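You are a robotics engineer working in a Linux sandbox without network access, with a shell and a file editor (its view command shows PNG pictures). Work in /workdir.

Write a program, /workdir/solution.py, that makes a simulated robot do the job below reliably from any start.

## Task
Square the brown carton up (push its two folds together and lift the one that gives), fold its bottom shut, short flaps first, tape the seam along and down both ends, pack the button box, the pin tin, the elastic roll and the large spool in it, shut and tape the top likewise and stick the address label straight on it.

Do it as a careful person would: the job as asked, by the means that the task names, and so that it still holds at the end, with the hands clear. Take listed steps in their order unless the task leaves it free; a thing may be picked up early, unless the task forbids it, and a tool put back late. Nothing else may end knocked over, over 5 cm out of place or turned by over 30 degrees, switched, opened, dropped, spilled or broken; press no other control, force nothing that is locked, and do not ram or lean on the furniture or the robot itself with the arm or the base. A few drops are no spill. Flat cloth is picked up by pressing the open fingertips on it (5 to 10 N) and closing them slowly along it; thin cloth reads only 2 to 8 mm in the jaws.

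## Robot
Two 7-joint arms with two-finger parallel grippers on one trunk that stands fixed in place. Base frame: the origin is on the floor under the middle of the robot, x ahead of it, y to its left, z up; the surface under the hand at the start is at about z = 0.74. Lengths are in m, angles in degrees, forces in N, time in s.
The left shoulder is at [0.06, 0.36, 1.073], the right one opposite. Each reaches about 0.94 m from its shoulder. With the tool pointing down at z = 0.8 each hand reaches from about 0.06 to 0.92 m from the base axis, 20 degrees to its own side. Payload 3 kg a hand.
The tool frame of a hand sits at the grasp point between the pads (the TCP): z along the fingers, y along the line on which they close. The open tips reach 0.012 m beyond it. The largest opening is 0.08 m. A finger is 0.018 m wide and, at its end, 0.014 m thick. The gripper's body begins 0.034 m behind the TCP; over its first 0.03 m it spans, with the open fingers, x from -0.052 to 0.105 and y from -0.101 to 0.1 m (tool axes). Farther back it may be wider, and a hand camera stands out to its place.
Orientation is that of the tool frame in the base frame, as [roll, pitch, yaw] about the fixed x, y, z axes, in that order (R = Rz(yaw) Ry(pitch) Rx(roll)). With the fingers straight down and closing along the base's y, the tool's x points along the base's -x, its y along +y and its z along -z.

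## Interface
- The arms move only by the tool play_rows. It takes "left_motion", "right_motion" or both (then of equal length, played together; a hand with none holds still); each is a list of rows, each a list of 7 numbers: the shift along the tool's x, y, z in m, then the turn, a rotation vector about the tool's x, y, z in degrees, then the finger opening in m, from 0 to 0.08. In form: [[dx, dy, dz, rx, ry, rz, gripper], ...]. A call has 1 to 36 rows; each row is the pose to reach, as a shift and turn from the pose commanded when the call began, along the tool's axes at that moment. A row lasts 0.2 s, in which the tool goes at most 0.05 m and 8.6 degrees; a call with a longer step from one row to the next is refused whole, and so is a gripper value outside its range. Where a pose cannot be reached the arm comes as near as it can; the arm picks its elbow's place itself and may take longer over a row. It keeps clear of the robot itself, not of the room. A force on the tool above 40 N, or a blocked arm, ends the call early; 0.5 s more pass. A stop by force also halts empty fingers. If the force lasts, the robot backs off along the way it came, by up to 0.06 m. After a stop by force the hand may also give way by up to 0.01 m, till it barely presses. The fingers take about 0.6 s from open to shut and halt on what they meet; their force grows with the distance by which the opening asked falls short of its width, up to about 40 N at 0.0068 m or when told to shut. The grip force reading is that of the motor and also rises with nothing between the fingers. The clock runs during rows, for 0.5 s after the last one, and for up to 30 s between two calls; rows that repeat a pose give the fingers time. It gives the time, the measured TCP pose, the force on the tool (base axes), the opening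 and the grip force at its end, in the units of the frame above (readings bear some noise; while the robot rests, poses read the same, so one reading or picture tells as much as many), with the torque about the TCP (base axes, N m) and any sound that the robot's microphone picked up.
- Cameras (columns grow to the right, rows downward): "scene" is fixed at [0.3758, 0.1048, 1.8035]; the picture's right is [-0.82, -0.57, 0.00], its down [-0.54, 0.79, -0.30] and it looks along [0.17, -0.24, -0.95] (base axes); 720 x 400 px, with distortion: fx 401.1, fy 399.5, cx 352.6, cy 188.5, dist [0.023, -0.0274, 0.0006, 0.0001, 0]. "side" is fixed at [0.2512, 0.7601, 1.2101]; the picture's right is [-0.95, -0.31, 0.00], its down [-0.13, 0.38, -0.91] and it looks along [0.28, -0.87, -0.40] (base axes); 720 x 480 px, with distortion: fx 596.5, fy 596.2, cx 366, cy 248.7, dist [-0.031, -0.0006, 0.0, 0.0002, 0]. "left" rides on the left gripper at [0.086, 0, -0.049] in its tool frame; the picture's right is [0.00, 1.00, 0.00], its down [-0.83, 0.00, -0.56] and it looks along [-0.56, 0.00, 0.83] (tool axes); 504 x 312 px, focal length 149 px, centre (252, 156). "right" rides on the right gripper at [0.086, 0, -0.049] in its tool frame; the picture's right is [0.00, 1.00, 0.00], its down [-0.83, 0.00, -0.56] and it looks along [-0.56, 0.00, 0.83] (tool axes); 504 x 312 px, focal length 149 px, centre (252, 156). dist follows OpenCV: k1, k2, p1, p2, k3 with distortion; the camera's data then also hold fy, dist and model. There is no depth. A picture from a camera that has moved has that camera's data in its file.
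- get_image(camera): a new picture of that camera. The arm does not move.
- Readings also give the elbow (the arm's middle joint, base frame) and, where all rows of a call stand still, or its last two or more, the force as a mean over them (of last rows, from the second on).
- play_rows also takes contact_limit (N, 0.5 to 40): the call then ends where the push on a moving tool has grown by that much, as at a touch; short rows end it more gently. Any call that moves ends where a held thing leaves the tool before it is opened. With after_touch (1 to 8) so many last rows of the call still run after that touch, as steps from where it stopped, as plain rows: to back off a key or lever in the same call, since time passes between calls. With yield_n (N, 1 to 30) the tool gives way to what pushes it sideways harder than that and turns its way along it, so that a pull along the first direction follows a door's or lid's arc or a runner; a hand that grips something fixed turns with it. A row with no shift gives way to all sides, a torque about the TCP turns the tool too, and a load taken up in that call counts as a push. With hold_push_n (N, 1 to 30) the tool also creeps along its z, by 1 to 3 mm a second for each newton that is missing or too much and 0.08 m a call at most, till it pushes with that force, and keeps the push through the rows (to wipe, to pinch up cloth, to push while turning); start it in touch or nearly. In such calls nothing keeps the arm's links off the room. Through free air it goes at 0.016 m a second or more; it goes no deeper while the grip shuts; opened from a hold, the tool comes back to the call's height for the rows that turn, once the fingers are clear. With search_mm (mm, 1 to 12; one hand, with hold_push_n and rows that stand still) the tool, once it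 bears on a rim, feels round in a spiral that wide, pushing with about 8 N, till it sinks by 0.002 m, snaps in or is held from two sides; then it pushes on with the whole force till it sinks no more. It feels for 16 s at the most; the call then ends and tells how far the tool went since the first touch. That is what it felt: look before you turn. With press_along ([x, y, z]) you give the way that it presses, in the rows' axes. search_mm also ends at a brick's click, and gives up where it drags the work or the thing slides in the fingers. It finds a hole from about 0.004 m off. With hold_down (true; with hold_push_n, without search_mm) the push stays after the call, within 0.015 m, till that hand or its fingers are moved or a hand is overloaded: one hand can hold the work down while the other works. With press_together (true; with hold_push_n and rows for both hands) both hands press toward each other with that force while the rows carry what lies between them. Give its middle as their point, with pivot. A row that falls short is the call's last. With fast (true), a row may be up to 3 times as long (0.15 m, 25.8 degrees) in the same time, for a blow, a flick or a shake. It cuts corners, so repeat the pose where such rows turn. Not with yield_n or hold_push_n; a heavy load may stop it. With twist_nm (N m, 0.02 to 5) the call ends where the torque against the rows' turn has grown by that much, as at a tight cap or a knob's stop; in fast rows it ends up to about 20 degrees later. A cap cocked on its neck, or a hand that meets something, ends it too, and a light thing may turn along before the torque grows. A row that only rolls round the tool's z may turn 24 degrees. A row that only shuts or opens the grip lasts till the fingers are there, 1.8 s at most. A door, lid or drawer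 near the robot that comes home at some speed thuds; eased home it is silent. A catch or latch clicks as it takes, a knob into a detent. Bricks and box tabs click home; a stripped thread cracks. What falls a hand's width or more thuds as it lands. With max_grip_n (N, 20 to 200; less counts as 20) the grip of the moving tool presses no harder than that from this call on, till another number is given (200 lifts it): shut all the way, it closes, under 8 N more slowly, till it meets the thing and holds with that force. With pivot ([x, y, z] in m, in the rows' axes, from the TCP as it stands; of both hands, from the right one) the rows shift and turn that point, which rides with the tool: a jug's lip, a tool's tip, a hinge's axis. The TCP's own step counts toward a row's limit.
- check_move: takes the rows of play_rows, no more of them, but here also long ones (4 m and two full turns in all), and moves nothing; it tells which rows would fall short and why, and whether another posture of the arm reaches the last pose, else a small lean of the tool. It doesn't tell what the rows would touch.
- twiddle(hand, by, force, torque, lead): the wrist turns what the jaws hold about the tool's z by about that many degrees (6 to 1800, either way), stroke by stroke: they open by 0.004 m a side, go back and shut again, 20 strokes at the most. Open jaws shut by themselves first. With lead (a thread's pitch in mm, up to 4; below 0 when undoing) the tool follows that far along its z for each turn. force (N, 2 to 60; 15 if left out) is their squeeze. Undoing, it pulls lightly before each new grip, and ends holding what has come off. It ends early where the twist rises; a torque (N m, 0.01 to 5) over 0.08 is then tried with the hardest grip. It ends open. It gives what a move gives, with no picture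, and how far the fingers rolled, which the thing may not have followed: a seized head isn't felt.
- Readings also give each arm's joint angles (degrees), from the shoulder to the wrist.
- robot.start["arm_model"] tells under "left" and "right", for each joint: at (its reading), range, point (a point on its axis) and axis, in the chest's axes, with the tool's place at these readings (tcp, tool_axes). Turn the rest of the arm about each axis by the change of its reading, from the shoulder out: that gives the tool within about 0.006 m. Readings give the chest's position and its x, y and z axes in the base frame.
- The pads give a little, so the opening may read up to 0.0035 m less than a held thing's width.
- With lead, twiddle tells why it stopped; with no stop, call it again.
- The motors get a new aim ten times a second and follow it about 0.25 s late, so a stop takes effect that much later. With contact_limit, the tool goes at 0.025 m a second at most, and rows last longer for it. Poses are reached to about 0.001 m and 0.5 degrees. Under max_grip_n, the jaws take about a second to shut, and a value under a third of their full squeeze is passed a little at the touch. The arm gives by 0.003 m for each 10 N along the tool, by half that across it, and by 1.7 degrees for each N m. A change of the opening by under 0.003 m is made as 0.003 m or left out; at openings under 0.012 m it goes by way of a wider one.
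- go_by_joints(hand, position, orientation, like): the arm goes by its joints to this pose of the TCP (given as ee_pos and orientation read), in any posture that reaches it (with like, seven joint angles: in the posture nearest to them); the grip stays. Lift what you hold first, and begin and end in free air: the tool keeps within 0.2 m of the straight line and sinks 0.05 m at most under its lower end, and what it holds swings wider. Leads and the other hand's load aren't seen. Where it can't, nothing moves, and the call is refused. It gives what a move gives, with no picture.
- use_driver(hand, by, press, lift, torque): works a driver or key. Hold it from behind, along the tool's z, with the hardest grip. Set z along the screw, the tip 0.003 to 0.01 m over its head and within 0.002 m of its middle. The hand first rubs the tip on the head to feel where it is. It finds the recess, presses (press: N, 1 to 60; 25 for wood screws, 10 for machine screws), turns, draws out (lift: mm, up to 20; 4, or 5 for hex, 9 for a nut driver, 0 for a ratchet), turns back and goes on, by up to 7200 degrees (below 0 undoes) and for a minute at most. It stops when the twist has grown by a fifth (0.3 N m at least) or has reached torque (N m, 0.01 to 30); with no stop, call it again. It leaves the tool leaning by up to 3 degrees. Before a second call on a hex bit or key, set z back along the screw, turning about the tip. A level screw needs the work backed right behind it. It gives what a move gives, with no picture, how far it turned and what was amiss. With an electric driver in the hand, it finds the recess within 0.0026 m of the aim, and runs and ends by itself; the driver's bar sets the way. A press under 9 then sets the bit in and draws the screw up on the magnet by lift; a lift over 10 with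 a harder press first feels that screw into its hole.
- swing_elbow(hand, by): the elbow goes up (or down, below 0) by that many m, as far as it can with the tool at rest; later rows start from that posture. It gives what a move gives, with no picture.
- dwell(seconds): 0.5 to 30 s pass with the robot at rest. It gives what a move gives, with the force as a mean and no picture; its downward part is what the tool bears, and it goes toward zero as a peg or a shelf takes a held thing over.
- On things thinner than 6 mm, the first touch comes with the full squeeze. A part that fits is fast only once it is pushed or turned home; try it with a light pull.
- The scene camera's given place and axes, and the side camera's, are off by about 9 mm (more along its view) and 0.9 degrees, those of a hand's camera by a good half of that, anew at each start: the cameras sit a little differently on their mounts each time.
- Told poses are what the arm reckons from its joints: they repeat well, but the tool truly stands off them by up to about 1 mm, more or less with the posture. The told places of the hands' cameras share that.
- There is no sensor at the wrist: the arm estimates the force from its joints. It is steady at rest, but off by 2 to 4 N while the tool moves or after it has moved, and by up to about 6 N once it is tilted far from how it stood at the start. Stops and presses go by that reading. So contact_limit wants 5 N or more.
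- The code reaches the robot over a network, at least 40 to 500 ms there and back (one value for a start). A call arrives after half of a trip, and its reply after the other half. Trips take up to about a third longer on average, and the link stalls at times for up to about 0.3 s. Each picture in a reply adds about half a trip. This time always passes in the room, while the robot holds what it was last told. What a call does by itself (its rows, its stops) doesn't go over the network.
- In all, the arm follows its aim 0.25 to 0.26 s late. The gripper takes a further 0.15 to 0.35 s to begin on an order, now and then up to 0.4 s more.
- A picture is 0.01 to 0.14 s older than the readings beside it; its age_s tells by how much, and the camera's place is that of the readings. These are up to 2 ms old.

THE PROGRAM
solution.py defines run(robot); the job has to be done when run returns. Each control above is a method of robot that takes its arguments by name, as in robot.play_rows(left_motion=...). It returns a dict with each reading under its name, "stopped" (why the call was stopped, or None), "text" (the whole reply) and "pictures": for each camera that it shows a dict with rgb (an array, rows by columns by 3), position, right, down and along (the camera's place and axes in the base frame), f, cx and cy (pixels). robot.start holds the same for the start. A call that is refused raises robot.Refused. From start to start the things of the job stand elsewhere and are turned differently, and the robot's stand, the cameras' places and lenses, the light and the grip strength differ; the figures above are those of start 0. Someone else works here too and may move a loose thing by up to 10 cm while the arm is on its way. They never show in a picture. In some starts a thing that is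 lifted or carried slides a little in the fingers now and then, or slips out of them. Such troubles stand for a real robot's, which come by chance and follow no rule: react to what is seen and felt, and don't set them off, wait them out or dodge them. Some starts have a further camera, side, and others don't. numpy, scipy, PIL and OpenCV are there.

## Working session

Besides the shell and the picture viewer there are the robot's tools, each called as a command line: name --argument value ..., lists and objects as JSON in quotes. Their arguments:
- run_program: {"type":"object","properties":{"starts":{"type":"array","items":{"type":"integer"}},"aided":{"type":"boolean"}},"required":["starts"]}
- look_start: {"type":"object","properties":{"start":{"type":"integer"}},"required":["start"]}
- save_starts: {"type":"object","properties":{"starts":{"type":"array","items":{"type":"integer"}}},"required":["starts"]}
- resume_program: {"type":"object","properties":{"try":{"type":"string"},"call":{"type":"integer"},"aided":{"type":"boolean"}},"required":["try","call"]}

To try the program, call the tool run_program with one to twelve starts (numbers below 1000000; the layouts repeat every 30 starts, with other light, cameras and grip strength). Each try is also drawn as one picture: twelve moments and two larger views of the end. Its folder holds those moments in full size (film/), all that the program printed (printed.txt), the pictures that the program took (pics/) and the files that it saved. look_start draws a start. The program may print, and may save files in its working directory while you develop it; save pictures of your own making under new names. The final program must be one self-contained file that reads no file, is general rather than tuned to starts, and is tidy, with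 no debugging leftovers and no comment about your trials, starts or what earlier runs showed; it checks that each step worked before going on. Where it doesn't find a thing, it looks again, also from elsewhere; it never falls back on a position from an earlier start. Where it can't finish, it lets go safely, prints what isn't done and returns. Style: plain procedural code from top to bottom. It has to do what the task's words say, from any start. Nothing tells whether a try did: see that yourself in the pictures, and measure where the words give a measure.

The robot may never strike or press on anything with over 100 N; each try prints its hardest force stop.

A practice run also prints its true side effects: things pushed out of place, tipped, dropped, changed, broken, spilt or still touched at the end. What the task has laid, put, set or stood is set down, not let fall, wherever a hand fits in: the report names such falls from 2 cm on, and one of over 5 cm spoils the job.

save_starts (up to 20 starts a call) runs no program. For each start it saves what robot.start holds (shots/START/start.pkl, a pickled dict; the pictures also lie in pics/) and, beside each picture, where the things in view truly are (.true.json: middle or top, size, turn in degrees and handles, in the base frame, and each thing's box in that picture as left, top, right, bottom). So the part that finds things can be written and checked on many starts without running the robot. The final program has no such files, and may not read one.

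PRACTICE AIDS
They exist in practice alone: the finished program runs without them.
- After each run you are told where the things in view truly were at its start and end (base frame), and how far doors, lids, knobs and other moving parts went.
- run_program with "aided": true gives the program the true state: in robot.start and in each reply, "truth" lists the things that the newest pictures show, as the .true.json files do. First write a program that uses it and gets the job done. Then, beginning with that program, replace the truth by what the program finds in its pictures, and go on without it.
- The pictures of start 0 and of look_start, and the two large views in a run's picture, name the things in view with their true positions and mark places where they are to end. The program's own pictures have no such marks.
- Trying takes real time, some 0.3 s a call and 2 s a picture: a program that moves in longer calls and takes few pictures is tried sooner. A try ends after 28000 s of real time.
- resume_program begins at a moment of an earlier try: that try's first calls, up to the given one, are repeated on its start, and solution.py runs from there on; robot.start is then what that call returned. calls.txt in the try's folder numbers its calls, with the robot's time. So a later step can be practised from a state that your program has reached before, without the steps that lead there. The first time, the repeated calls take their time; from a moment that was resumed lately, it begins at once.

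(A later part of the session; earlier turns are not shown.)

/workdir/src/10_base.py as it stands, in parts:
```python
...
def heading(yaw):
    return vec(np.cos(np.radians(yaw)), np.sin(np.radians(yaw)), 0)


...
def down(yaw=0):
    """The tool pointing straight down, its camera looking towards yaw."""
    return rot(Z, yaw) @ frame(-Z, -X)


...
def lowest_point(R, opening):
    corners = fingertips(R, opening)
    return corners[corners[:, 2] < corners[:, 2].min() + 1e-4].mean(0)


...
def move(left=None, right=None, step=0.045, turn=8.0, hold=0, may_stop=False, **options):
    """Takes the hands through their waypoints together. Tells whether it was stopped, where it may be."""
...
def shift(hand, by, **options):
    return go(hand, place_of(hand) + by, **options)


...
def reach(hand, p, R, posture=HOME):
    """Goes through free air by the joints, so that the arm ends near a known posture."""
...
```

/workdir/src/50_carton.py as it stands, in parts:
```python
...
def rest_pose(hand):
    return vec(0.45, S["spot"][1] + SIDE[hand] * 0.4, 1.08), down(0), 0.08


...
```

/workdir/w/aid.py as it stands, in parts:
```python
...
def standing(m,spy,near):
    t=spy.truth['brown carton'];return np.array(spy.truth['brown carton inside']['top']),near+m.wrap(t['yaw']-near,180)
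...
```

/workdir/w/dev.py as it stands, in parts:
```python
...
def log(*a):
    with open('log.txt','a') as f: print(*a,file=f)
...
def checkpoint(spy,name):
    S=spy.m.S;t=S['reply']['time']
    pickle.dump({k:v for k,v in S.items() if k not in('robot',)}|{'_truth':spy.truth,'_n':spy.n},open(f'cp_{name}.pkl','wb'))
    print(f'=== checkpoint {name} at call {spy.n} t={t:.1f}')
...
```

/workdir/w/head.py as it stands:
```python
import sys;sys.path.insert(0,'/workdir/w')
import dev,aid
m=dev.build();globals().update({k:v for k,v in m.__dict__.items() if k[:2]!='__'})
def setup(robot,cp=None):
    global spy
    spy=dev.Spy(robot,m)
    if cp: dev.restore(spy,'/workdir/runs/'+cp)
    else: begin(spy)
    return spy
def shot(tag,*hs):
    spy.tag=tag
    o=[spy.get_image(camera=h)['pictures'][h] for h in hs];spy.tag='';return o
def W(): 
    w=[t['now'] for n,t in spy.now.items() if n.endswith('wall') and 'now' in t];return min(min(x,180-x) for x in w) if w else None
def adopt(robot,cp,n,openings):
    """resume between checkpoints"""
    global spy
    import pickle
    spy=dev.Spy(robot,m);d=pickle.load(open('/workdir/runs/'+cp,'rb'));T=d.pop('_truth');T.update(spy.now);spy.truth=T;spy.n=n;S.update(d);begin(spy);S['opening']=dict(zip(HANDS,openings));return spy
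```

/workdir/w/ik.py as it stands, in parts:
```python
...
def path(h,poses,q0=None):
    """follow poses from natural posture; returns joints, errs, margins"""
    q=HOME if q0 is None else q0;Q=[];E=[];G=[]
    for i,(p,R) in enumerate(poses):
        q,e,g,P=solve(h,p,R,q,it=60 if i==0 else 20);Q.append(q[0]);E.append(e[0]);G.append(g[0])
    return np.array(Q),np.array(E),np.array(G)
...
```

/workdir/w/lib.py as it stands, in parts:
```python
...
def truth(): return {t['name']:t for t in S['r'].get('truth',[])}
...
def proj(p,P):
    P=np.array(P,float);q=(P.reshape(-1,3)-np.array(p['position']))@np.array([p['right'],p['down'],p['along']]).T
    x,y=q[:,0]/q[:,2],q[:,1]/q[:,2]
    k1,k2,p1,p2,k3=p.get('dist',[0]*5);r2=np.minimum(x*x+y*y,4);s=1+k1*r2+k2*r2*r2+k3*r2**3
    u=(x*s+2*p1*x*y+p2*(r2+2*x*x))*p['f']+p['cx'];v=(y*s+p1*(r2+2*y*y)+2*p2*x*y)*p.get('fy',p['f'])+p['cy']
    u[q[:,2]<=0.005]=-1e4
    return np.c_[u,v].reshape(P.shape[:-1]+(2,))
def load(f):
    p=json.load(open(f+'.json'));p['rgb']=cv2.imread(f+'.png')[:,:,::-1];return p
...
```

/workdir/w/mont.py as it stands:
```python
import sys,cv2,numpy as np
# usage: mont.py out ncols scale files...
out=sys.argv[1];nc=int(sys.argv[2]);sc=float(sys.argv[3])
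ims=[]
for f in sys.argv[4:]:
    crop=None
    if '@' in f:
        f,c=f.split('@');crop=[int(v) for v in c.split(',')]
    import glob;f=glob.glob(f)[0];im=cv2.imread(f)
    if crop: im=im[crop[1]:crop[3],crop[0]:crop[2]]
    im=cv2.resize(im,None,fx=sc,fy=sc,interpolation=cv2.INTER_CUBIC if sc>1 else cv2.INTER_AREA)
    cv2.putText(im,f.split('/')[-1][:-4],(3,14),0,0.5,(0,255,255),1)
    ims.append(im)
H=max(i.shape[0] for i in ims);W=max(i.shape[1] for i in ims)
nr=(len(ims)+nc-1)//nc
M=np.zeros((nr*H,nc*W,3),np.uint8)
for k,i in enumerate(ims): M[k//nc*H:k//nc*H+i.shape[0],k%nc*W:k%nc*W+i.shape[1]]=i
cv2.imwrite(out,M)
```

resume_program --try "072_start0" --call 257 --aided true

```text
start 0: the program ran to its end; ended at 710 s after 15 calls; force stops 0; side effects: np label is still touched; button box was let fall 4 cm into its place; pin tin was let fall 3 cm into its place; elastic roll was let fall 4 cm into its place; picture: runs/077_start0/film.png
truly, at the start (base frame, m): brown carton middle [0.58, -0.15, 0.742], turned -90.0 degrees; button box middle [0.453, 0.183, 0.76], turned -11.0 degrees; brown carton inside top [0.535, -0.15, 0.813], turned -90.0 degrees; pin tin middle [0.554, 0.158, 0.758], turned -19.0 degrees; elastic roll middle [0.474, 0.268, 0.76], turned -14.0 degrees; large spool middle [0.575, 0.244, 0.776], turned -14.0 degrees; address label middle [0.719, 0.07, 0.815], turned -90.0 degrees; notions board middle [0.514, 0.213, 0.744], turned -14.0 degrees; grey cardigan middle [0.745, 0.309, 0.768], its own corners (two of the hem, then the upper outer ends) [[0.753, 0.383, 0.743], [0.815, 0.23, 0.743], [0.744, 0.255, 0.745], [0.688, 0.311, 0.742]], the middle of its top edge [0.802, 0.337, 0.742], 16% lying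 open; brown carton back top flap middle [0.666, -0.29, 0.751], turned to 0.0 degrees (shut 90.0, open 0.0); brown carton back wall middle [0.58, -0.29, 0.751], turned to 178.0 degrees (shut 90.0, open 0.0); brown carton back bottom flap middle [0.494, -0.29, 0.751], turned to 0.0 degrees (shut 90.0, open 0.0); label feeder middle [0.745, 0.07, 0.777], turned -90.0 degrees; brown carton front top flap middle [0.666, -0.15, 0.742], turned to 0.0 degrees (shut 90.0, open 0.0); brown carton left top flap middle [0.662, -0.12, 0.748], turned to 0.0 degrees (shut 90.0, open 0.0); brown carton left wall middle [0.58, -0.12, 0.748], turned to 2.0 degrees (shut 90.0, open 0.0)
truly, at the end (base frame, m): brown carton middle [0.578, -0.13, 0.792], turned 6.0 degrees; address label middle [0.691, 0.071, 0.881], turned -90.0 degrees; brown carton front top flap middle [0.582, -0.166, 0.843], turned to 90.3 degrees (shut 90.0, open 0.0); brown carton right top flap middle [0.653, -0.195, 0.839], turned to 90.0 degrees (shut 90.0, open 0.0); brown carton back top flap middle [0.592, -0.237, 0.843], turned to 90.2 degrees (shut 90.0, open 0.0); brown carton left top flap middle [0.521, -0.208, 0.839], turned to 90.0 degrees (shut 90.0, open 0.0); brown carton right wall middle [0.688, -0.191, 0.792], turned to 88.7 degrees (shut 90.0, open 0.0); label feeder middle [0.745, 0.07, 0.777], turned -90.0 degrees; brown carton front bottom flap middle [0.582, -0.166, 0.742], turned to 90.0 degrees (shut 90.0, open 0.0); brown carton left wall middle [0.486, -0.212, 0.792], turned to 88.7 degrees (shut 90.0, open 0.0); notions board middle [0.514, 0.213, 0.744], turned -14.0 degrees; grey cardigan middle [0.745, 0.309, 0.768], its own corners (two of the hem, then the upper outer ends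) [[0.753, 0.383, 0.743], [0.815, 0.23, 0.743], [0.744, 0.255, 0.745], [0.688, 0.311, 0.742]], the middle of its top edge [0.802, 0.337, 0.742], 16% lying open; small neck band middle [0.95, 0.098, 0.742], its own corners [[0.915, 0.018, 0.741], [0.981, 0.018, 0.741], [0.984, 0.019, 0.742], [0.918, 0.018, 0.743]], 56% lying open; carton leaflet middle [0.95, -0.27, 0.873], turned -90.0 degrees; red tape gun middle [0.611, -0.521, 0.769], turned 10.0 degrees
truly, parts that move: brown carton back top flap turns from 90 (shut) to 0 (open) degrees: 0 at the start, 0 to 90.2 on the way, 90.2 at the end; brown carton back wall turns from 90 (shut) to 0 (open) degrees: 178 at the start, 91.3 to 178 on the way, 91.3 at the end; brown carton back bottom flap turns from 90 (shut) to 0 (open) degrees: 0 at the start, 0 to 0 on the way, 0 at the end; brown carton front top flap turns from 90 (shut) to 0 (open) degrees: 0 at the start, 0 to 90.3 on the way, 90.3 at the end; brown carton left top flap turns from 90 (shut) to 0 (open) degrees: 0 at the start, 0 to 90 on the way, 90 at the end; brown carton left wall turns from 90 (shut) to 0 (open) degrees: 2 at the start, 2 to 88.7 on the way, 88.7 at the end; brown carton right top flap turns from 90 (shut) to 0 (open) degrees: 90 at the start, 90 to 90 on the way, 90 at the end; brown carton front bottom flap turns from 90 (shut) to 0 (open) degrees: 90 at the start, 90 to 90 on the way, 90 at the end
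in {'centre': [0.719, 0.07, 0.815], 'yaw': -90.0, 'tilt': 0, 'foot_top_z': [0.814, 0.816]} w 0.0258 [-2.4  0.9  2.3]
shut {'centre': [0.721, 0.07, 0.823], 'yaw': -90.0, 'tilt': 0, 'foot_top_z': [0.815, 0.831]} w 0.002 [-10.9   5.2  20.4]
up1 {'centre': [0.723, 0.07, 0.826], 'yaw': -90.0, 'tilt': 0, 'foot_top_z': [0.815, 0.838]} w 0.0003 [ 0.6 -2.   7.9]
up2 {'centre': [0.713, 0.07, 0.839], 'yaw': -90.0, 'tilt': 25, 'foot_top_z': [0.815, 0.863]} w 0.0003 [-2.   0.3 -0.2]
up3 {'centre': [0.691, 0.071, 0.881], 'yaw': -90.0, 'tilt': 49, 'foot_top_z': [0.84, 0.922]} w 0.0003 [-1.3  0.2  1.7]
=== checkpoint label at call 272 t=709.5
```

```bash
cd /workdir; d=$(ls -d runs/*|tail -1); python3 w/mont.py w/a.png 3 1.1 $(ls $d/p*.png); cut -c1-150 $d/log.txt
```

```text
#258 t=694 reach:206 L[0.586 0.07 0.923] F[-1 0 2] w59.8 j[ 17 16 13 128 -114 28 43] e1.35  C[0.578,-0.13,0.792] 6/90 Bf=90 Tb=90 Tf=90 Tl=90 Tr=90 Wb
#259 t=697 reach:206 R[ 0.62 -0.17 0.93] F[0 2 3] w50.0 j[-44 30 57 126 58 34 56] e1.33  C[0.578,-0.13,0.792] 6/90 Bf=90 Tb=90 Tf=90 Tl=90 Tr=90 Wb=91
#260 t=698 run:13 L[0.627 0.069 0.833] F[-4 0 2] w25.8 j[ 17 32 12 117 -125 32 52] e1.30  C[0.578,-0.13,0.792] 6/90 Bf=90 Tb=90 Tf=90 Tl=90 Tr=90 Wb=9
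#261 t=700 run:13 L[0.667 0.07 0.822] F[-2 1 2] w25.8 j[ 16 38 12 109 -125 29 49] e1.27  C[0.578,-0.13,0.792] 6/90 Bf=90 Tb=90 Tf=90 Tl=90 Tr=90 Wb=91
#264 t=703 run:14 L[0.666 0.069 0.832] F[-11 5 20] w2.0 j[ 16 36 12 110 -126 30 50] e1.28  C[0.578,-0.13,0.792] 6/90 Bf=90 Tb=90 Tf=90 Tl=90 Tr=90 Wl=
#266 t=704 run:15 L[0.669 0.069 0.837] F[ 1 -2 8] w0.3 j[ 16 36 12 110 -124 29 48] e1.28  C[0.578,-0.13,0.792] 6/90 Bf=90 Tb=90 Tf=90 Tl=90 Tr=90 Wl=8
#268 t=707 run:16 L[0.662 0.07 0.862] F[-2 0 0] w0.3 j[ 15 32 12 112 -120 27 45] e1.30  C[0.578,-0.13,0.792] 6/90 Bf=90 Tb=90 Tf=90 Tl=90 Tr=90 Wl=89 
#270 t=710 run:17 L[0.652 0.07 0.922] F[-1 0 2] w0.3 j[ 15 24 12 117 -112 25 37] e1.33  C[0.578,-0.13,0.792] 6/90 Bf=90 Tb=90 Tf=90 Tl=90 Tr=90 Wl=89 
```

View /workdir/w/a.png

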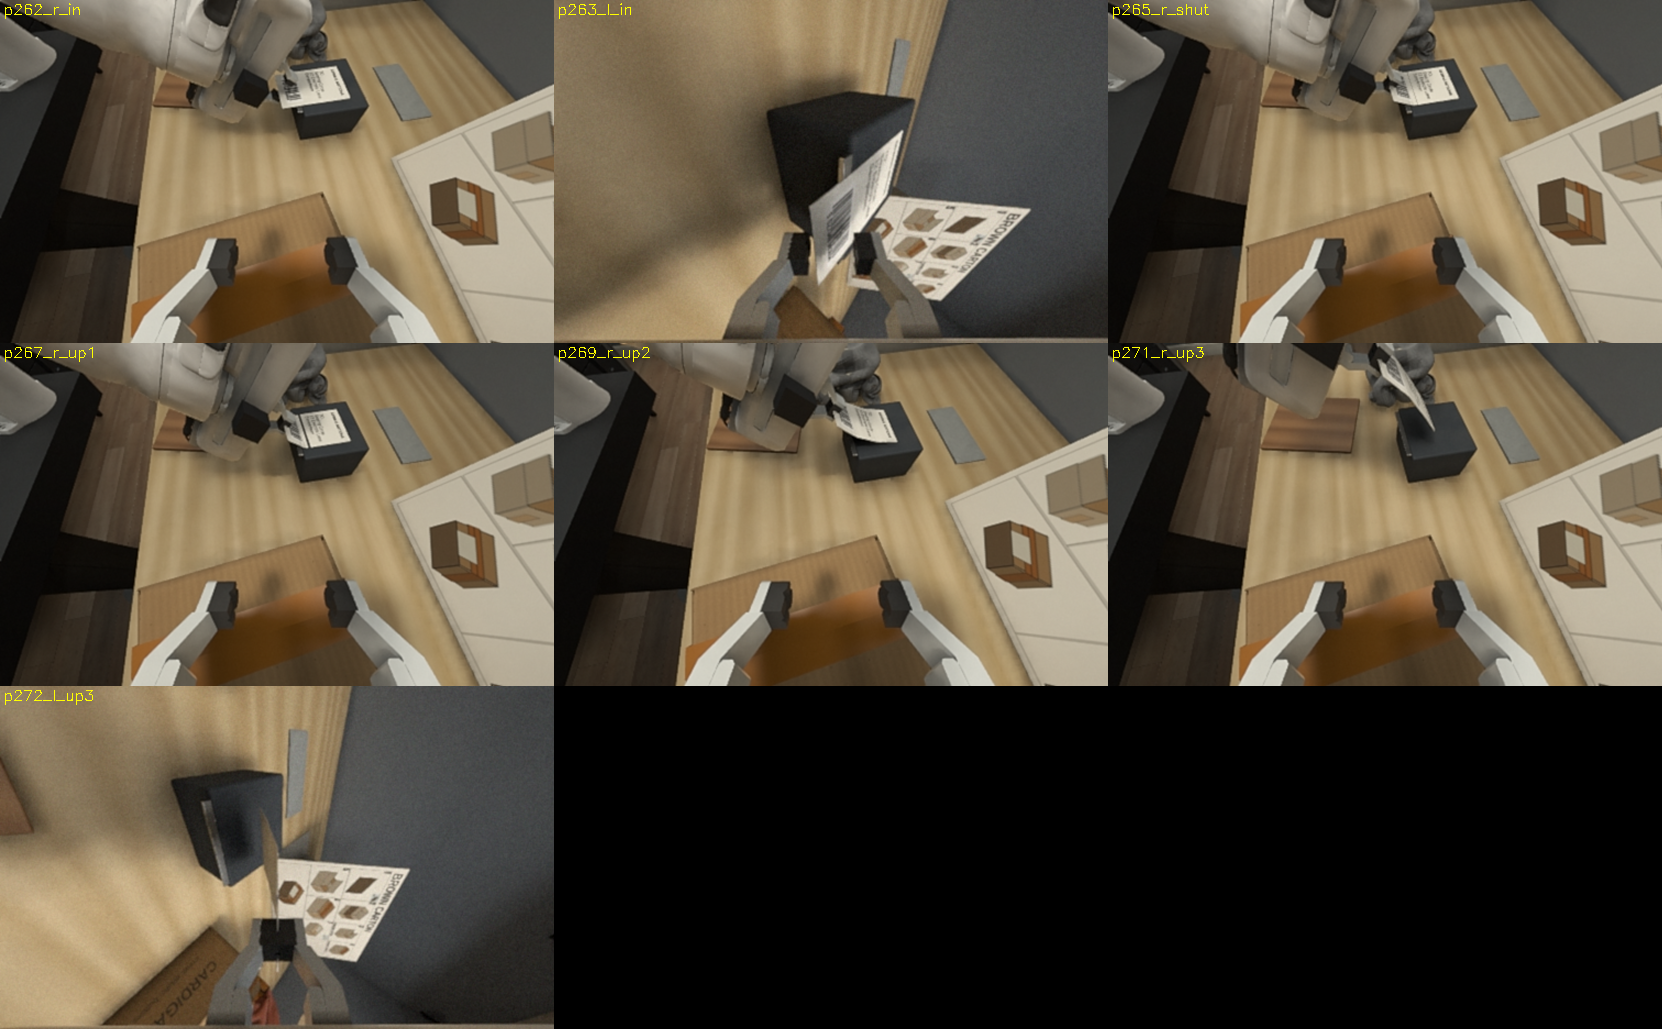

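```bash
cd /workdir; cat > src/80_label.py <<'E'
# ---------------------------------------------------------------- labelling

LABEL_TOP = TABLE + 0.075
LABEL_LONG, LABEL_SHORT, OVERHANG = 0.114, 0.076, 0.024
LABEL_POSTURE = (35, 35, 0, 110, -100, 36, 40)


def label_hold(bend, yaw):
    """The left fingers over and under the label's end, which is turned up at the point bend."""
    R = aim(yaw, 38) @ rot(Z, -90)
    return bend - (TIP + 0.01) * R[:, 2], R


def take_label(middle, yaw):
    """Pinches the end that stands over the feeder's edge and peels the label off; yaw points away from that end."""
    along = heading(yaw)
    bend = at(middle, LABEL_TOP) - (LABEL_LONG / 2 - OVERHANG) * along
    reach("left", *label_hold(bend - 0.08 * along + 0.1 * Z, yaw), LABEL_POSTURE)
    go("left", *label_hold(bend - 0.04 * along, yaw), 0.042)
    go("left", *label_hold(bend, yaw), step=0.008, hold=1)
    go("left", opening=0.0, hold=5)
    far = bend + (LABEL_LONG - OVERHANG) * along
    move(left=[label_hold(far - rot(heading(yaw + 90), a) @ (far - bend), yaw) for a in (10, 20, 30, 40)]
         + [label_hold(bend + 0.025 * along + 0.08 * Z, yaw)], step=0.007)
    shift("left", 0.08 * Z, step=0.02)


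def lay_label(middle, yaw, top):
    """Lays the label on lengthwise, far end first, holds that end down, lets go and presses it on all over."""
    along, across = heading(yaw), heading(yaw + 90)
    far = at(middle, top) + LABEL_LONG / 2 * along

    def hold(angle, rise=0.0):
        return label_hold(far + rise * Z - rot(across, angle) @ along * (LABEL_LONG - OVERHANG - 0.001), yaw)

    def presser(s, height, opening=0.0, lean=0):
        R = rot(across, lean) @ down(yaw + 180)
        return at(middle, top + height) + s * along - lowest_point(R, opening), R, opening

    move(left=[hold(52, 0.05), hold(52, 0.01)], step=0.025)
    move(left=[hold(a) for a in (52, 42, 32, 22, 14, 7)], step=0.006, hold=1)
    reach("right", *presser(0.07, 0.1, 0.0, 15)[:2])
    go("right", *presser(0.04, 0.012, 0.02, 15), step=0.025)
    go("right", *presser(0.04, -0.003, 0.02, 15), step=0.004, hold=1)
    go("left", opening=0.012, hold=4)
    shift("left", -0.025 * along, step=0.004)
    shift("left", -0.04 * along + 0.08 * Z, step=0.02)
    reach("left", *rest_pose("left")[:2])
    go("right", *presser(0.04, 0.015, 0.02, 15), step=0.01)
    for opening in (0.0, 0.042):
        move(right=[presser(s, height, opening) for s in np.linspace(0.046, -0.046, 5)
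                    for height in (0.018, 0.004, -0.003, -0.003, -0.003, 0.018)], step=0.025)
    go("right", *presser(0, 0.12, 0.042))
E
cat > solution.py <<'E'
import sys;sys.path.insert(0,'/workdir/w')
from head import *
def run(robot):
    spy=setup(robot,'072_start0/cp_back.pkl')
    c,yaw=aid.standing(m,spy,0)
    L=spy.truth['address label'];lc=np.array(L['centre']);h=L['yaw']+90
    real=m.move
    def mv(*a,**k):
        r=real(*a,**k);t=spy.now.get('address label');dev.log('    label',t and [t[k] for k in('centre','yaw','tilt','foot_top_z')]);return r
    m.move=mv
    take_label(lc,h);shot('took','left');dev.checkpoint(spy,'label')
    lay_label(c,yaw,0.8455);shot('done','right');print(spy.now['address label'],aid.standing(m,spy,0))
E
```

```text
(no output)
```

resume_program --try "072_start0" --call 257 --aided true

```text
start 0: the program ran to its end; ended at 745 s after 21 calls; force stops 0; side effects: button box was let fall 4 cm into its place; pin tin was let fall 3 cm into its place; elastic roll was let fall 4 cm into its place; picture: runs/078_start0/film.png
truly, at the start (base frame, m): brown carton middle [0.58, -0.15, 0.742], turned -90.0 degrees; button box middle [0.453, 0.183, 0.76], turned -11.0 degrees; brown carton inside top [0.535, -0.15, 0.813], turned -90.0 degrees; pin tin middle [0.554, 0.158, 0.758], turned -19.0 degrees; elastic roll middle [0.474, 0.268, 0.76], turned -14.0 degrees; large spool middle [0.575, 0.244, 0.776], turned -14.0 degrees; address label middle [0.719, 0.07, 0.815], turned -90.0 degrees; notions board middle [0.514, 0.213, 0.744], turned -14.0 degrees; grey cardigan middle [0.745, 0.309, 0.768], its own corners (two of the hem, then the upper outer ends) [[0.753, 0.383, 0.743], [0.815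, 0.23, 0.743], [0.744, 0.255, 0.745], [0.688, 0.311, 0.742]], the middle of its top edge [0.802, 0.337, 0.742], 16% lying open; brown carton back top flap middle [0.666, -0.29, 0.751], turned to 0.0 degrees (shut 90.0, open 0.0); brown carton back wall middle [0.58, -0.29, 0.751], turned to 178.0 degrees (shut 90.0, open 0.0); brown carton back bottom flap middle [0.494, -0.29, 0.751], turned to 0.0 degrees (shut 90.0, open 0.0); label feeder middle [0.745, 0.07, 0.777], turned -90.0 degrees; brown carton front top flap middle [0.666, -0.15, 0.742], turned to 0.0 degrees (shut 90.0, open 0.0); brown carton left top flap middle [0.662, -0.12, 0.748], turned to 0.0 degrees (shut 90.0, open 0.0); brown carton left wall middle [0.58, -0.12, 0.748], turned to 2.0 degrees (shut 90.0, open 0.0)
truly, at the end (base frame, m): brown carton middle [0.578, -0.129, 0.792], turned 6.0 degrees; address label middle [0.583, -0.202, 0.845], turned -84.0 degrees; brown carton back top flap middle [0.593, -0.236, 0.843], turned to 90.2 degrees (shut 90.0, open 0.0); brown carton front top flap middle [0.582, -0.165, 0.843], turned to 90.3 degrees (shut 90.0, open 0.0); brown carton left top flap middle [0.522, -0.207, 0.839], turned to 90.0 degrees (shut 90.0, open 0.0); brown carton right top flap middle [0.653, -0.194, 0.839], turned to 90.0 degrees (shut 90.0, open 0.0); brown carton back wall middle [0.596, -0.272, 0.792], turned to 91.3 degrees (shut 90.0, open 0.0); brown carton left wall middle [0.486, -0.211, 0.792], turned to 88.7 degrees (shut 90.0, open 0.0); brown carton right wall middle [0.689, -0.19, 0.792], turned to 88.7 degrees (shut 90.0, open 0.0); brown carton front bottom flap middle [0.582, -0.165, 0.742], turned to 90.0 degrees (shut 90.0, open 0.0); notions board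 middle [0.514, 0.213, 0.744], turned -14.0 degrees; label feeder middle [0.745, 0.07, 0.777], turned -90.0 degrees; red tape gun middle [0.611, -0.521, 0.769], turned 10.0 degrees; carton leaflet middle [0.95, -0.27, 0.873], turned -90.0 degrees; grey cardigan middle [0.745, 0.309, 0.768], its own corners (two of the hem, then the upper outer ends) [[0.753, 0.383, 0.743], [0.815, 0.23, 0.743], [0.744, 0.255, 0.745], [0.688, 0.311, 0.742]], the middle of its top edge [0.802, 0.337, 0.742], 16% lying open
truly, parts that move: brown carton back top flap turns from 90 (shut) to 0 (open) degrees: 0 at the start, 0 to 90.2 on the way, 90.2 at the end; brown carton back wall turns from 90 (shut) to 0 (open) degrees: 178 at the start, 91.3 to 178 on the way, 91.3 at the end; brown carton back bottom flap turns from 90 (shut) to 0 (open) degrees: 0 at the start, 0 to 0 on the way, 0 at the end; brown carton front top flap turns from 90 (shut) to 0 (open) degrees: 0 at the start, 0 to 90.3 on the way, 90.3 at the end; brown carton left top flap turns from 90 (shut) to 0 (open) degrees: 0 at the start, 0 to 90 on the way, 90 at the end; brown carton left wall turns from 90 (shut) to 0 (open) degrees: 2 at the start, 2 to 88.7 on the way, 88.7 at the end; brown carton right top flap turns from 90 (shut) to 0 (open) degrees: 90 at the start, 90 to 90 on the way, 90 at the end; brown carton front bottom flap turns from 90 (shut) to 0 (open) degrees: 90 at the start, 90 to 90 on the way, 90 at the end
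=== checkpoint label at call 264 t=704.6
{'name': 'address label', 'centre': [0.583, -0.202, 0.845], 'size': [0.076, 0.114, 0.0], 'yaw': -84.0, 'tilt': 0, 'foot_top_z': [0.845, 0.845]} (array([ 0.581, -0.202,  0.748]), 6.0)
```

```bash
cd /workdir; d=$(ls -d runs/*|tail -1); python3 w/mont.py w/a.png 3 1.1 $(ls $d/p*.png); sed 's/ C\[.*//' $d/log.txt | cut -c1-170
```

```text
#258 t=694 reach:206 L[0.588 0.07 0.93 ] F[-1 0 2] w59.8 j[ 17 15 13 128 -114 27 42] e1.36 
#259 t=695 mv:9 L[0.629 0.07 0.828] F[-2 0 2] w41.8 j[ 16 33 13 117 -126 32 52] e1.29 
    label [[0.719, 0.07, 0.815], -90.0, 0, [0.814, 0.816]]
#260 t=697 mv:9 L[0.669 0.071 0.828] F[-4 0 2] w41.8 j[ 15 37 12 110 -124 29 48] e1.28 
    label [[0.719, 0.07, 0.815], -90.0, 0, [0.814, 0.816]]
#261 t=699 mv:9 L[0.669 0.071 0.837] F[-8 3 20] w0.3 j[ 15 36 12 110 -125 30 48] e1.28 
    label [[0.723, 0.07, 0.826], -90.0, 0, [0.815, 0.837]]
#262 t=703 mv:9 L[0.694 0.07 0.908] F[-2 0 1] w0.3 j[ 14 30 11 108 -112 24 34] e1.31 
    label [[0.733, 0.07, 0.866], -90.0, 49, [0.825, 0.908]]
#263 t=705 mv:9 L[0.694 0.07 0.987] F[-3 1 2] w0.3 j[ 13 22 11 111 -98 21 20] e1.34 
    label [[0.733, 0.069, 0.946], -90.0, 49, [0.905, 0.987]]
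#265 t=708 mv:9 L[ 0.567 -0.204 0.937] F[-4 1 4] w0.3 j[ 39 41 20 90 -83 55 23] e1.26 
    label [[0.606, -0.2, 0.896], -84.0, 50, [0.854, 0.937]]
#266 t=712 mv:9 L[ 0.533 -0.207 0.868] F[-3 0 3] w0.3 j[ 41 45 20 92 -88 56 32] e1.24 
    label [[0.586, -0.202, 0.857], -84.0, 0, [0.845, 0.868]]
#267 t=716 reach:206 R[ 0.645 -0.195 0.96 ] F[ 0 -1 0] w50.0 j[ -42 77 92 93 -66 102 -134] e1.15 
#268 t=718 mv:9 R[ 0.615 -0.198 0.872] F[ 1 0 -1] w20.1 j[ -47 82 86 103 -71 94 -131] e1.11 
    label [[0.587, -0.203, 0.857], -84.0, 0, [0.845, 0.869]]
#269 t=720 mv:9 R[ 0.615 -0.198 0.859] F[-1 -2 7] w20.1 j[ -47 83 85 103 -73 94 -131] e1.11 
    label [[0.587, -0.203, 0.857], -84.0, 0, [0.845, 0.869]]
#270 t=722 mv:9 L[ 0.533 -0.207 0.869] F[-2 0 2] w12.2 j[ 41 45 20 92 -88 56 32] e1.24 
    label [[0.585, -0.203, 0.854], -84.0, 1, [0.845, 0.864]]
#271 t=724 mv:9 L[ 0.508 -0.21 0.868] F[-1 1 1] w12.2 j[ 42 44 21 95 -87 57 34] e1.25 
    label [[0.583, -0.203, 0.845], -84.0, 1, [0.844, 0.845]]
#272 t=725 mv:9 L[ 0.468 -0.214 0.948] F[-2 0 0] w12.2 j[ 43 33 24 100 -81 61 30] e1.30 
    label [[0.583, -0.203, 0.845], -84.0, 0, [0.844, 0.845]]
#273 t=728 reach:206 L[0.449 0.17 1.081] F[ 0 -1 2] w12.2 j[ 24 -20 2 139 1 62 26] e1.40 
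#274 t=729 mv:9 R[ 0.615 -0.199 0.875] F[ 0 0 -1] w20.1 j[ -47 82 86 103 -71 94 -131] e1.11 
    label [[0.583, -0.203, 0.845], -84.0, 0, [0.844, 0.845]]
#275 t=736 mv:9 R[ 0.535 -0.207 0.875] F[ 1 0 -1] w0.0 j[ -64 81 88 131 -84 83 -120] e1.12 
    label [[0.583, -0.203, 0.845], -84.0, 0, [0.844, 0.845]]
#276 t=743 mv:9 R[ 0.534 -0.208 0.875] F[0 0 1] w42.2 j[ -64 81 88 131 -84 83 -120] e1.12 
    label [[0.583, -0.202, 0.845], -84.0, 0, [0.845, 0.845]]
#277 t=745 mv:9 R[ 0.581 -0.203 0.977] F[ 1 1 -2] w42.2 j[ -59 77 98 120 -74 91 -124] e1.16 
    label [[0.583, -0.202, 0.845], -84.0, 0, [0.845, 0.845]]
```

View /workdir/w/a.png

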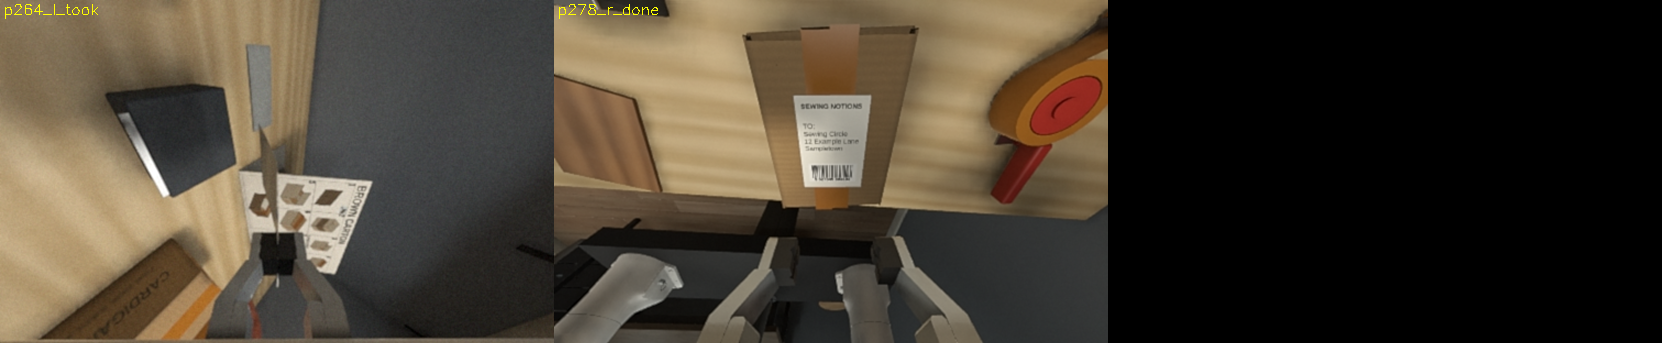

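```bash
cd /workdir; python3 - <<'E'
s=open('src/80_label.py').read()
s=s.replace("LABEL_LONG, LABEL_SHORT, OVERHANG = 0.114, 0.076, 0.024","LABEL_LONG, LABEL_SHORT, LABEL_END = 0.114, 0.076, 0.038     # the end is the part that is turned up in the grip")
s=s.replace("OVERHANG","LABEL_END").replace("(TIP + 0.01) * R","(TIP + 0.021) * R").replace("yaw), 0.042)\n    go(\"left\", *label_hold(bend, yaw)","yaw), 0.058)\n    go(\"left\", *label_hold(bend, yaw)").replace("(52, 42, 32, 22, 14, 7)","(52, 42, 32, 22, 12, 4)")
open('src/80_label.py','w').write(s)
E
python3 w/mont.py w/a.png 2 3 runs/074_start0/p263*.png@130,190,380,312 runs/049_start1/p014*.png@130,190,380,312 runs/049_start2/p006*.png@130,190,380,312 runs/049_start3/p009*.png@130,190,380,312 runs/071_start5/p002*.png@130,190,380,312 runs/071_start6/p004*.png@130,190,380,312; python3 - <<'E'
import pickle,numpy as np
for k in range(0,30,5):
    s=pickle.load(open(f'/workdir/shots/{k}/start.pkl','rb'))
    print(k,[(c,round(p['f'],1),p['cx'],p['cy'],p.get('dist'),p['rgb'].shape) for c,p in s['pictures'].items() if c in('left','right')],s['left_ee_pos'],s['right_ee_pos'],s['left_orientation'])
print([k for k in s['pictures']['left']])
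E
```

```text
0 [('right', 149.0, 252.0, 156.0, None, (312, 504, 3)), ('left', 149.0, 252.0, 156.0, None, (312, 504, 3))] [0.5722, 0.3128, 0.9821] [0.6235, -0.2866, 1.0878] [180.0, 0.0, 180.0]
5 [('right', 149.0, 252.0, 156.0, None, (312, 504, 3)), ('left', 149.0, 252.0, 156.0, None, (312, 504, 3))] [0.6377, 0.1515, 1.0806] [0.4399, -0.3145, 1.0467] [-180.0, 0.0, 180.0]
10 [('right', 149.0, 252.0, 156.0, None, (312, 504, 3)), ('left', 149.0, 252.0, 156.0, None, (312, 504, 3))] [0.5371, 0.3248, 1.0205] [0.4948, -0.2018, 1.0249] [-180.0, 0.0, -180.0]
15 [('right', 149.0, 252.0, 156.0, None, (312, 504, 3)), ('left', 149.0, 252.0, 156.0, None, (312, 504, 3))] [0.5964, 0.1722, 0.9867] [0.5885, -0.3022, 1.0622] [180.0, 0.0, -180.0]
20 [('right', 149.0, 252.0, 156.0, None, (312, 504, 3)), ('left', 149.0, 252.0, 156.0, None, (312, 504, 3))] [0.6022, 0.2502, 1.0071] [0.539, -0.2799, 1.0324] [-180.0, 0.0, 180.0]
25 [('right', 149.0, 252.0, 156.0, None, (312, 504, 3)), ('left', 149.0, 252.0, 156.0, None, (312, 504, 3))] [0.6342, 0.1283, 1.089] [0.4765, -0.2767, 1.0525] [-180.0, 0.0, 180.0]
['position', 'right', 'down', 'along', 'f', 'cx', 'cy', 'age_s', 'rgb']
```

View /workdir/w/a.png

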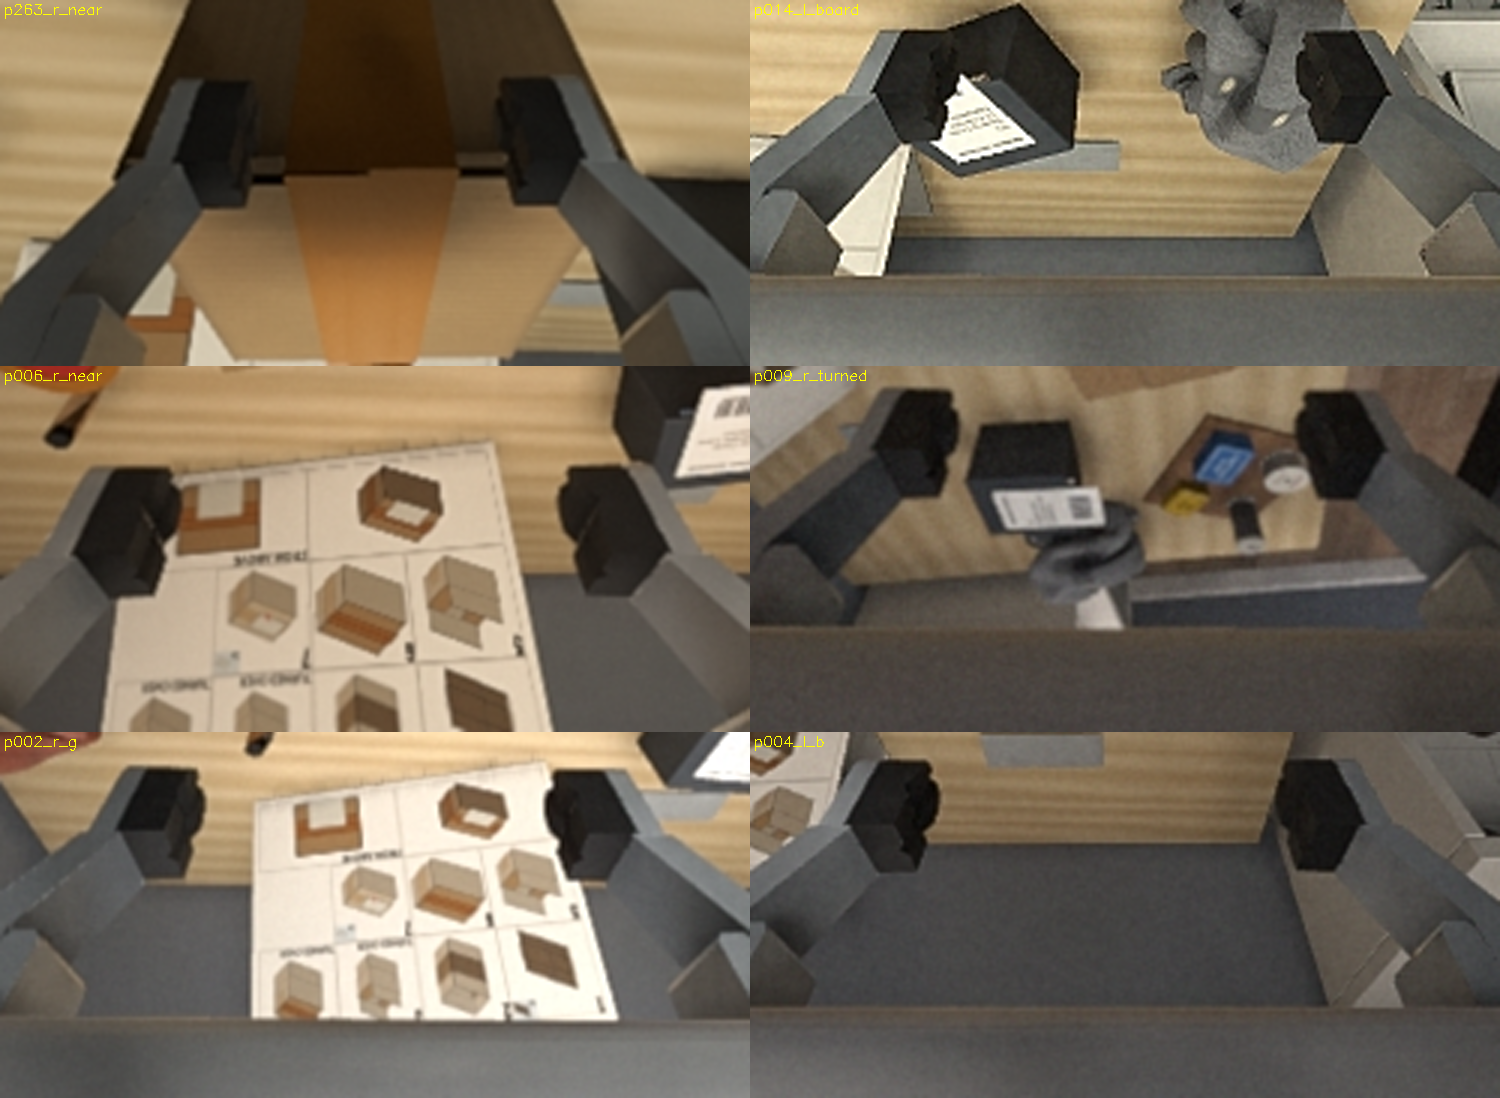

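```bash
cd /workdir; cat > w/data.py <<'E'
import json,pickle,glob,numpy as np,cv2,sys
sys.path.insert(0,'/workdir/w');import dev
def start(k):
    s=pickle.load(open(f'/workdir/shots/{k}/start.pkl','rb'));T={}
    for f in glob.glob(f'/workdir/shots/{k}/pics/*.true.json'):
        for t in json.load(open(f))['things']: T[t['name']]=t
    return s,T
E
cat > /tmp/t.py <<'E'
import sys;sys.path.insert(0,'/workdir/w')
from head import *
import data,lib
def col(p,P):
    uv=lib.proj(p,P).reshape(-1,2);ok=(uv[:,0]>2)&(uv[:,0]<501)&(uv[:,1]>2)&(uv[:,1]<195)
    if ok.sum()<3: return None
    uv=uv[ok].round().astype(int);return np.median(p['rgb'][uv[:,1],uv[:,0]].astype(float),0)
def grid(c,yaw,a,b,z): return np.array([at(c,z)+i*a*heading(yaw)+j*b*heading(yaw+90) for i in np.linspace(-1,1,5) for j in np.linspace(-1,1,5)])
def f(c): return np.array([np.log(c[1]+4),np.log((c[0]+4)/(c[1]+4)),np.log((c[1]+4)/(c[2]+4))])
A={}
for k in range(30):
    s,T=data.start(k);t=T['brown carton'];c=np.array(t['centre'])+0.07*heading(t['yaw']);L=T['address label']
    for h in HANDS:
        p=s['pictures'][h];tab=col(p,grid(vec(L['centre'][0]+0.02,-0.2,0),0,0.01,0.01,0.74) if 0 else np.array([[x,y,0.74] for x in np.linspace(0.5,0.85,12) for y in np.linspace(-0.5,0.3,20)]))
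        P=np.array([[x,y,0.74] for x in np.linspace(0.5,0.85,12) for y in np.linspace(-0.5,0.3,20)]);uv=lib.proj(p,P);ok=(uv[:,0]>2)&(uv[:,0]<501)&(uv[:,1]>2)&(uv[:,1]<195)&(np.linalg.norm((P-c)[:,:2],axis=1)>0.22);uv=uv[ok].round().astype(int)
        v=p['rgb'][uv[:,1],uv[:,0]].astype(float);v=v[v.sum(1)>np.percentile(v.sum(1),40)];tab=np.median(v,0)
        A.setdefault('table',[]).append(f(tab));A.setdefault('tablergb',[]).append(tab)
        for n,P in (('carton',grid(c,t['yaw'],0.14,0.09,0.75)),)+tuple((n,grid(T[n]['centre'],T[n].get('yaw',0),a,b,T[n]['foot_top_z'][1])) for n,a,b in(('button box',0.02,0.012),('pin tin',0.018,0.01),('elastic roll',0.012,0.012),('large spool',0.008,0.008),('address label',0.025,0.04),('notions board',0.09,0.075)) if n in T):
            v=col(p,P)
            if v is not None: A.setdefault(n,[]).append(f(v)-f(tab))
        if 'red tape gun' in T:
            g=T['red tape gun'];R=rot(Z,g['yaw'])
            for n,o,a,b,z in(('hub',(0.035,0.008,0),0.015,0.015,0.798),('handle',(-0.09,-0.017,0),0.04,0.003,0.787)):
                v=col(p,grid(g['centre']+R@o,g['yaw'],a,b,z))
                if v is not None: A.setdefault(n,[]).append(f(v)-f(tab))
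        if 'orange shorts' in T:
            v=col(p,grid(T['orange shorts']['centre'],0,0.02,0.02,0.79))
            if v is not None: A.setdefault('shorts',[]).append(f(v)-f(tab))
for n,v in A.items(): print(n,len(v),*[np.percentile(v,q,0).round(2) for q in(0,10,50,90,100)])
ims=[cv2.resize(data.start(k)[0]['pictures']['right']['rgb'][:,:,::-1],None,fx=0.55,fy=0.55,interpolation=cv2.INTER_AREA) for k in range(30)]
cv2.imwrite('w/a.png',np.vstack([np.hstack(ims[i*6:i*6+6]) for i in range(5)]))
E
python3 /tmp/t.py
```

```text
table 60 [ 4.68 -0.08  0.11] [4.87 0.1  0.21] [5.1  0.14 0.25] [5.23 0.17 0.31] [5.37 0.2  0.34]
tablergb 60 [123.5 103.5  75. ] [145.9  125.95  94.7 ] [178.25 160.   121.5 ] [211.3  183.25 142.2 ] [237. 210. 161.]
carton 60 [-0.57  0.05  0.02] [-0.46  0.07  0.07] [-0.34  0.09  0.09] [-0.23  0.11  0.12] [-0.15  0.11  0.17]
button box 52 [-0.48 -0.65 -0.68] [-0.42 -0.56 -0.63] [-0.29 -0.43 -0.55] [-0.12 -0.28 -0.41] [ 0.5  -0.16 -0.23]
pin tin 53 [-0.12 -0.1  -0.02] [-0.06  0.02  0.33] [0.06 0.05 0.72] [0.16 0.08 0.92] [0.38 0.11 1.19]
elastic roll 56 [ 0.13 -0.15 -0.26] [ 0.22 -0.12 -0.22] [ 0.29 -0.09 -0.19] [ 0.38 -0.07 -0.16] [ 0.41 -0.05 -0.12]
large spool 53 [ 0.07 -0.15 -0.26] [ 0.21 -0.12 -0.23] [ 0.28 -0.1  -0.19] [ 0.37 -0.09 -0.16] [ 0.45 -0.05 -0.09]
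address label 41 [ 0.04 -0.16 -0.28] [ 0.24 -0.13 -0.25] [ 0.36 -0.12 -0.22] [ 0.45 -0.1  -0.19] [ 0.51 -0.09 -0.16]
notions board 56 [-0.79 -0.05 -0.08] [-0.55  0.08 -0.01] [-0.44  0.12  0.04] [-0.34  0.15  0.1 ] [-0.27  0.22  0.15]
hub 6 [-1.18  0.95 -0.15] [-1.18  0.95 -0.13] [-1.13  0.96 -0.11] [-1.05  1.01 -0.04] [-1.04  1.04  0.03]
handle 5 [-1.3   0.73 -0.19] [-1.28  0.8  -0.15] [-1.2   0.97 -0.08] [-1.05  1.02  0.02] [-1.    1.02  0.06]
```

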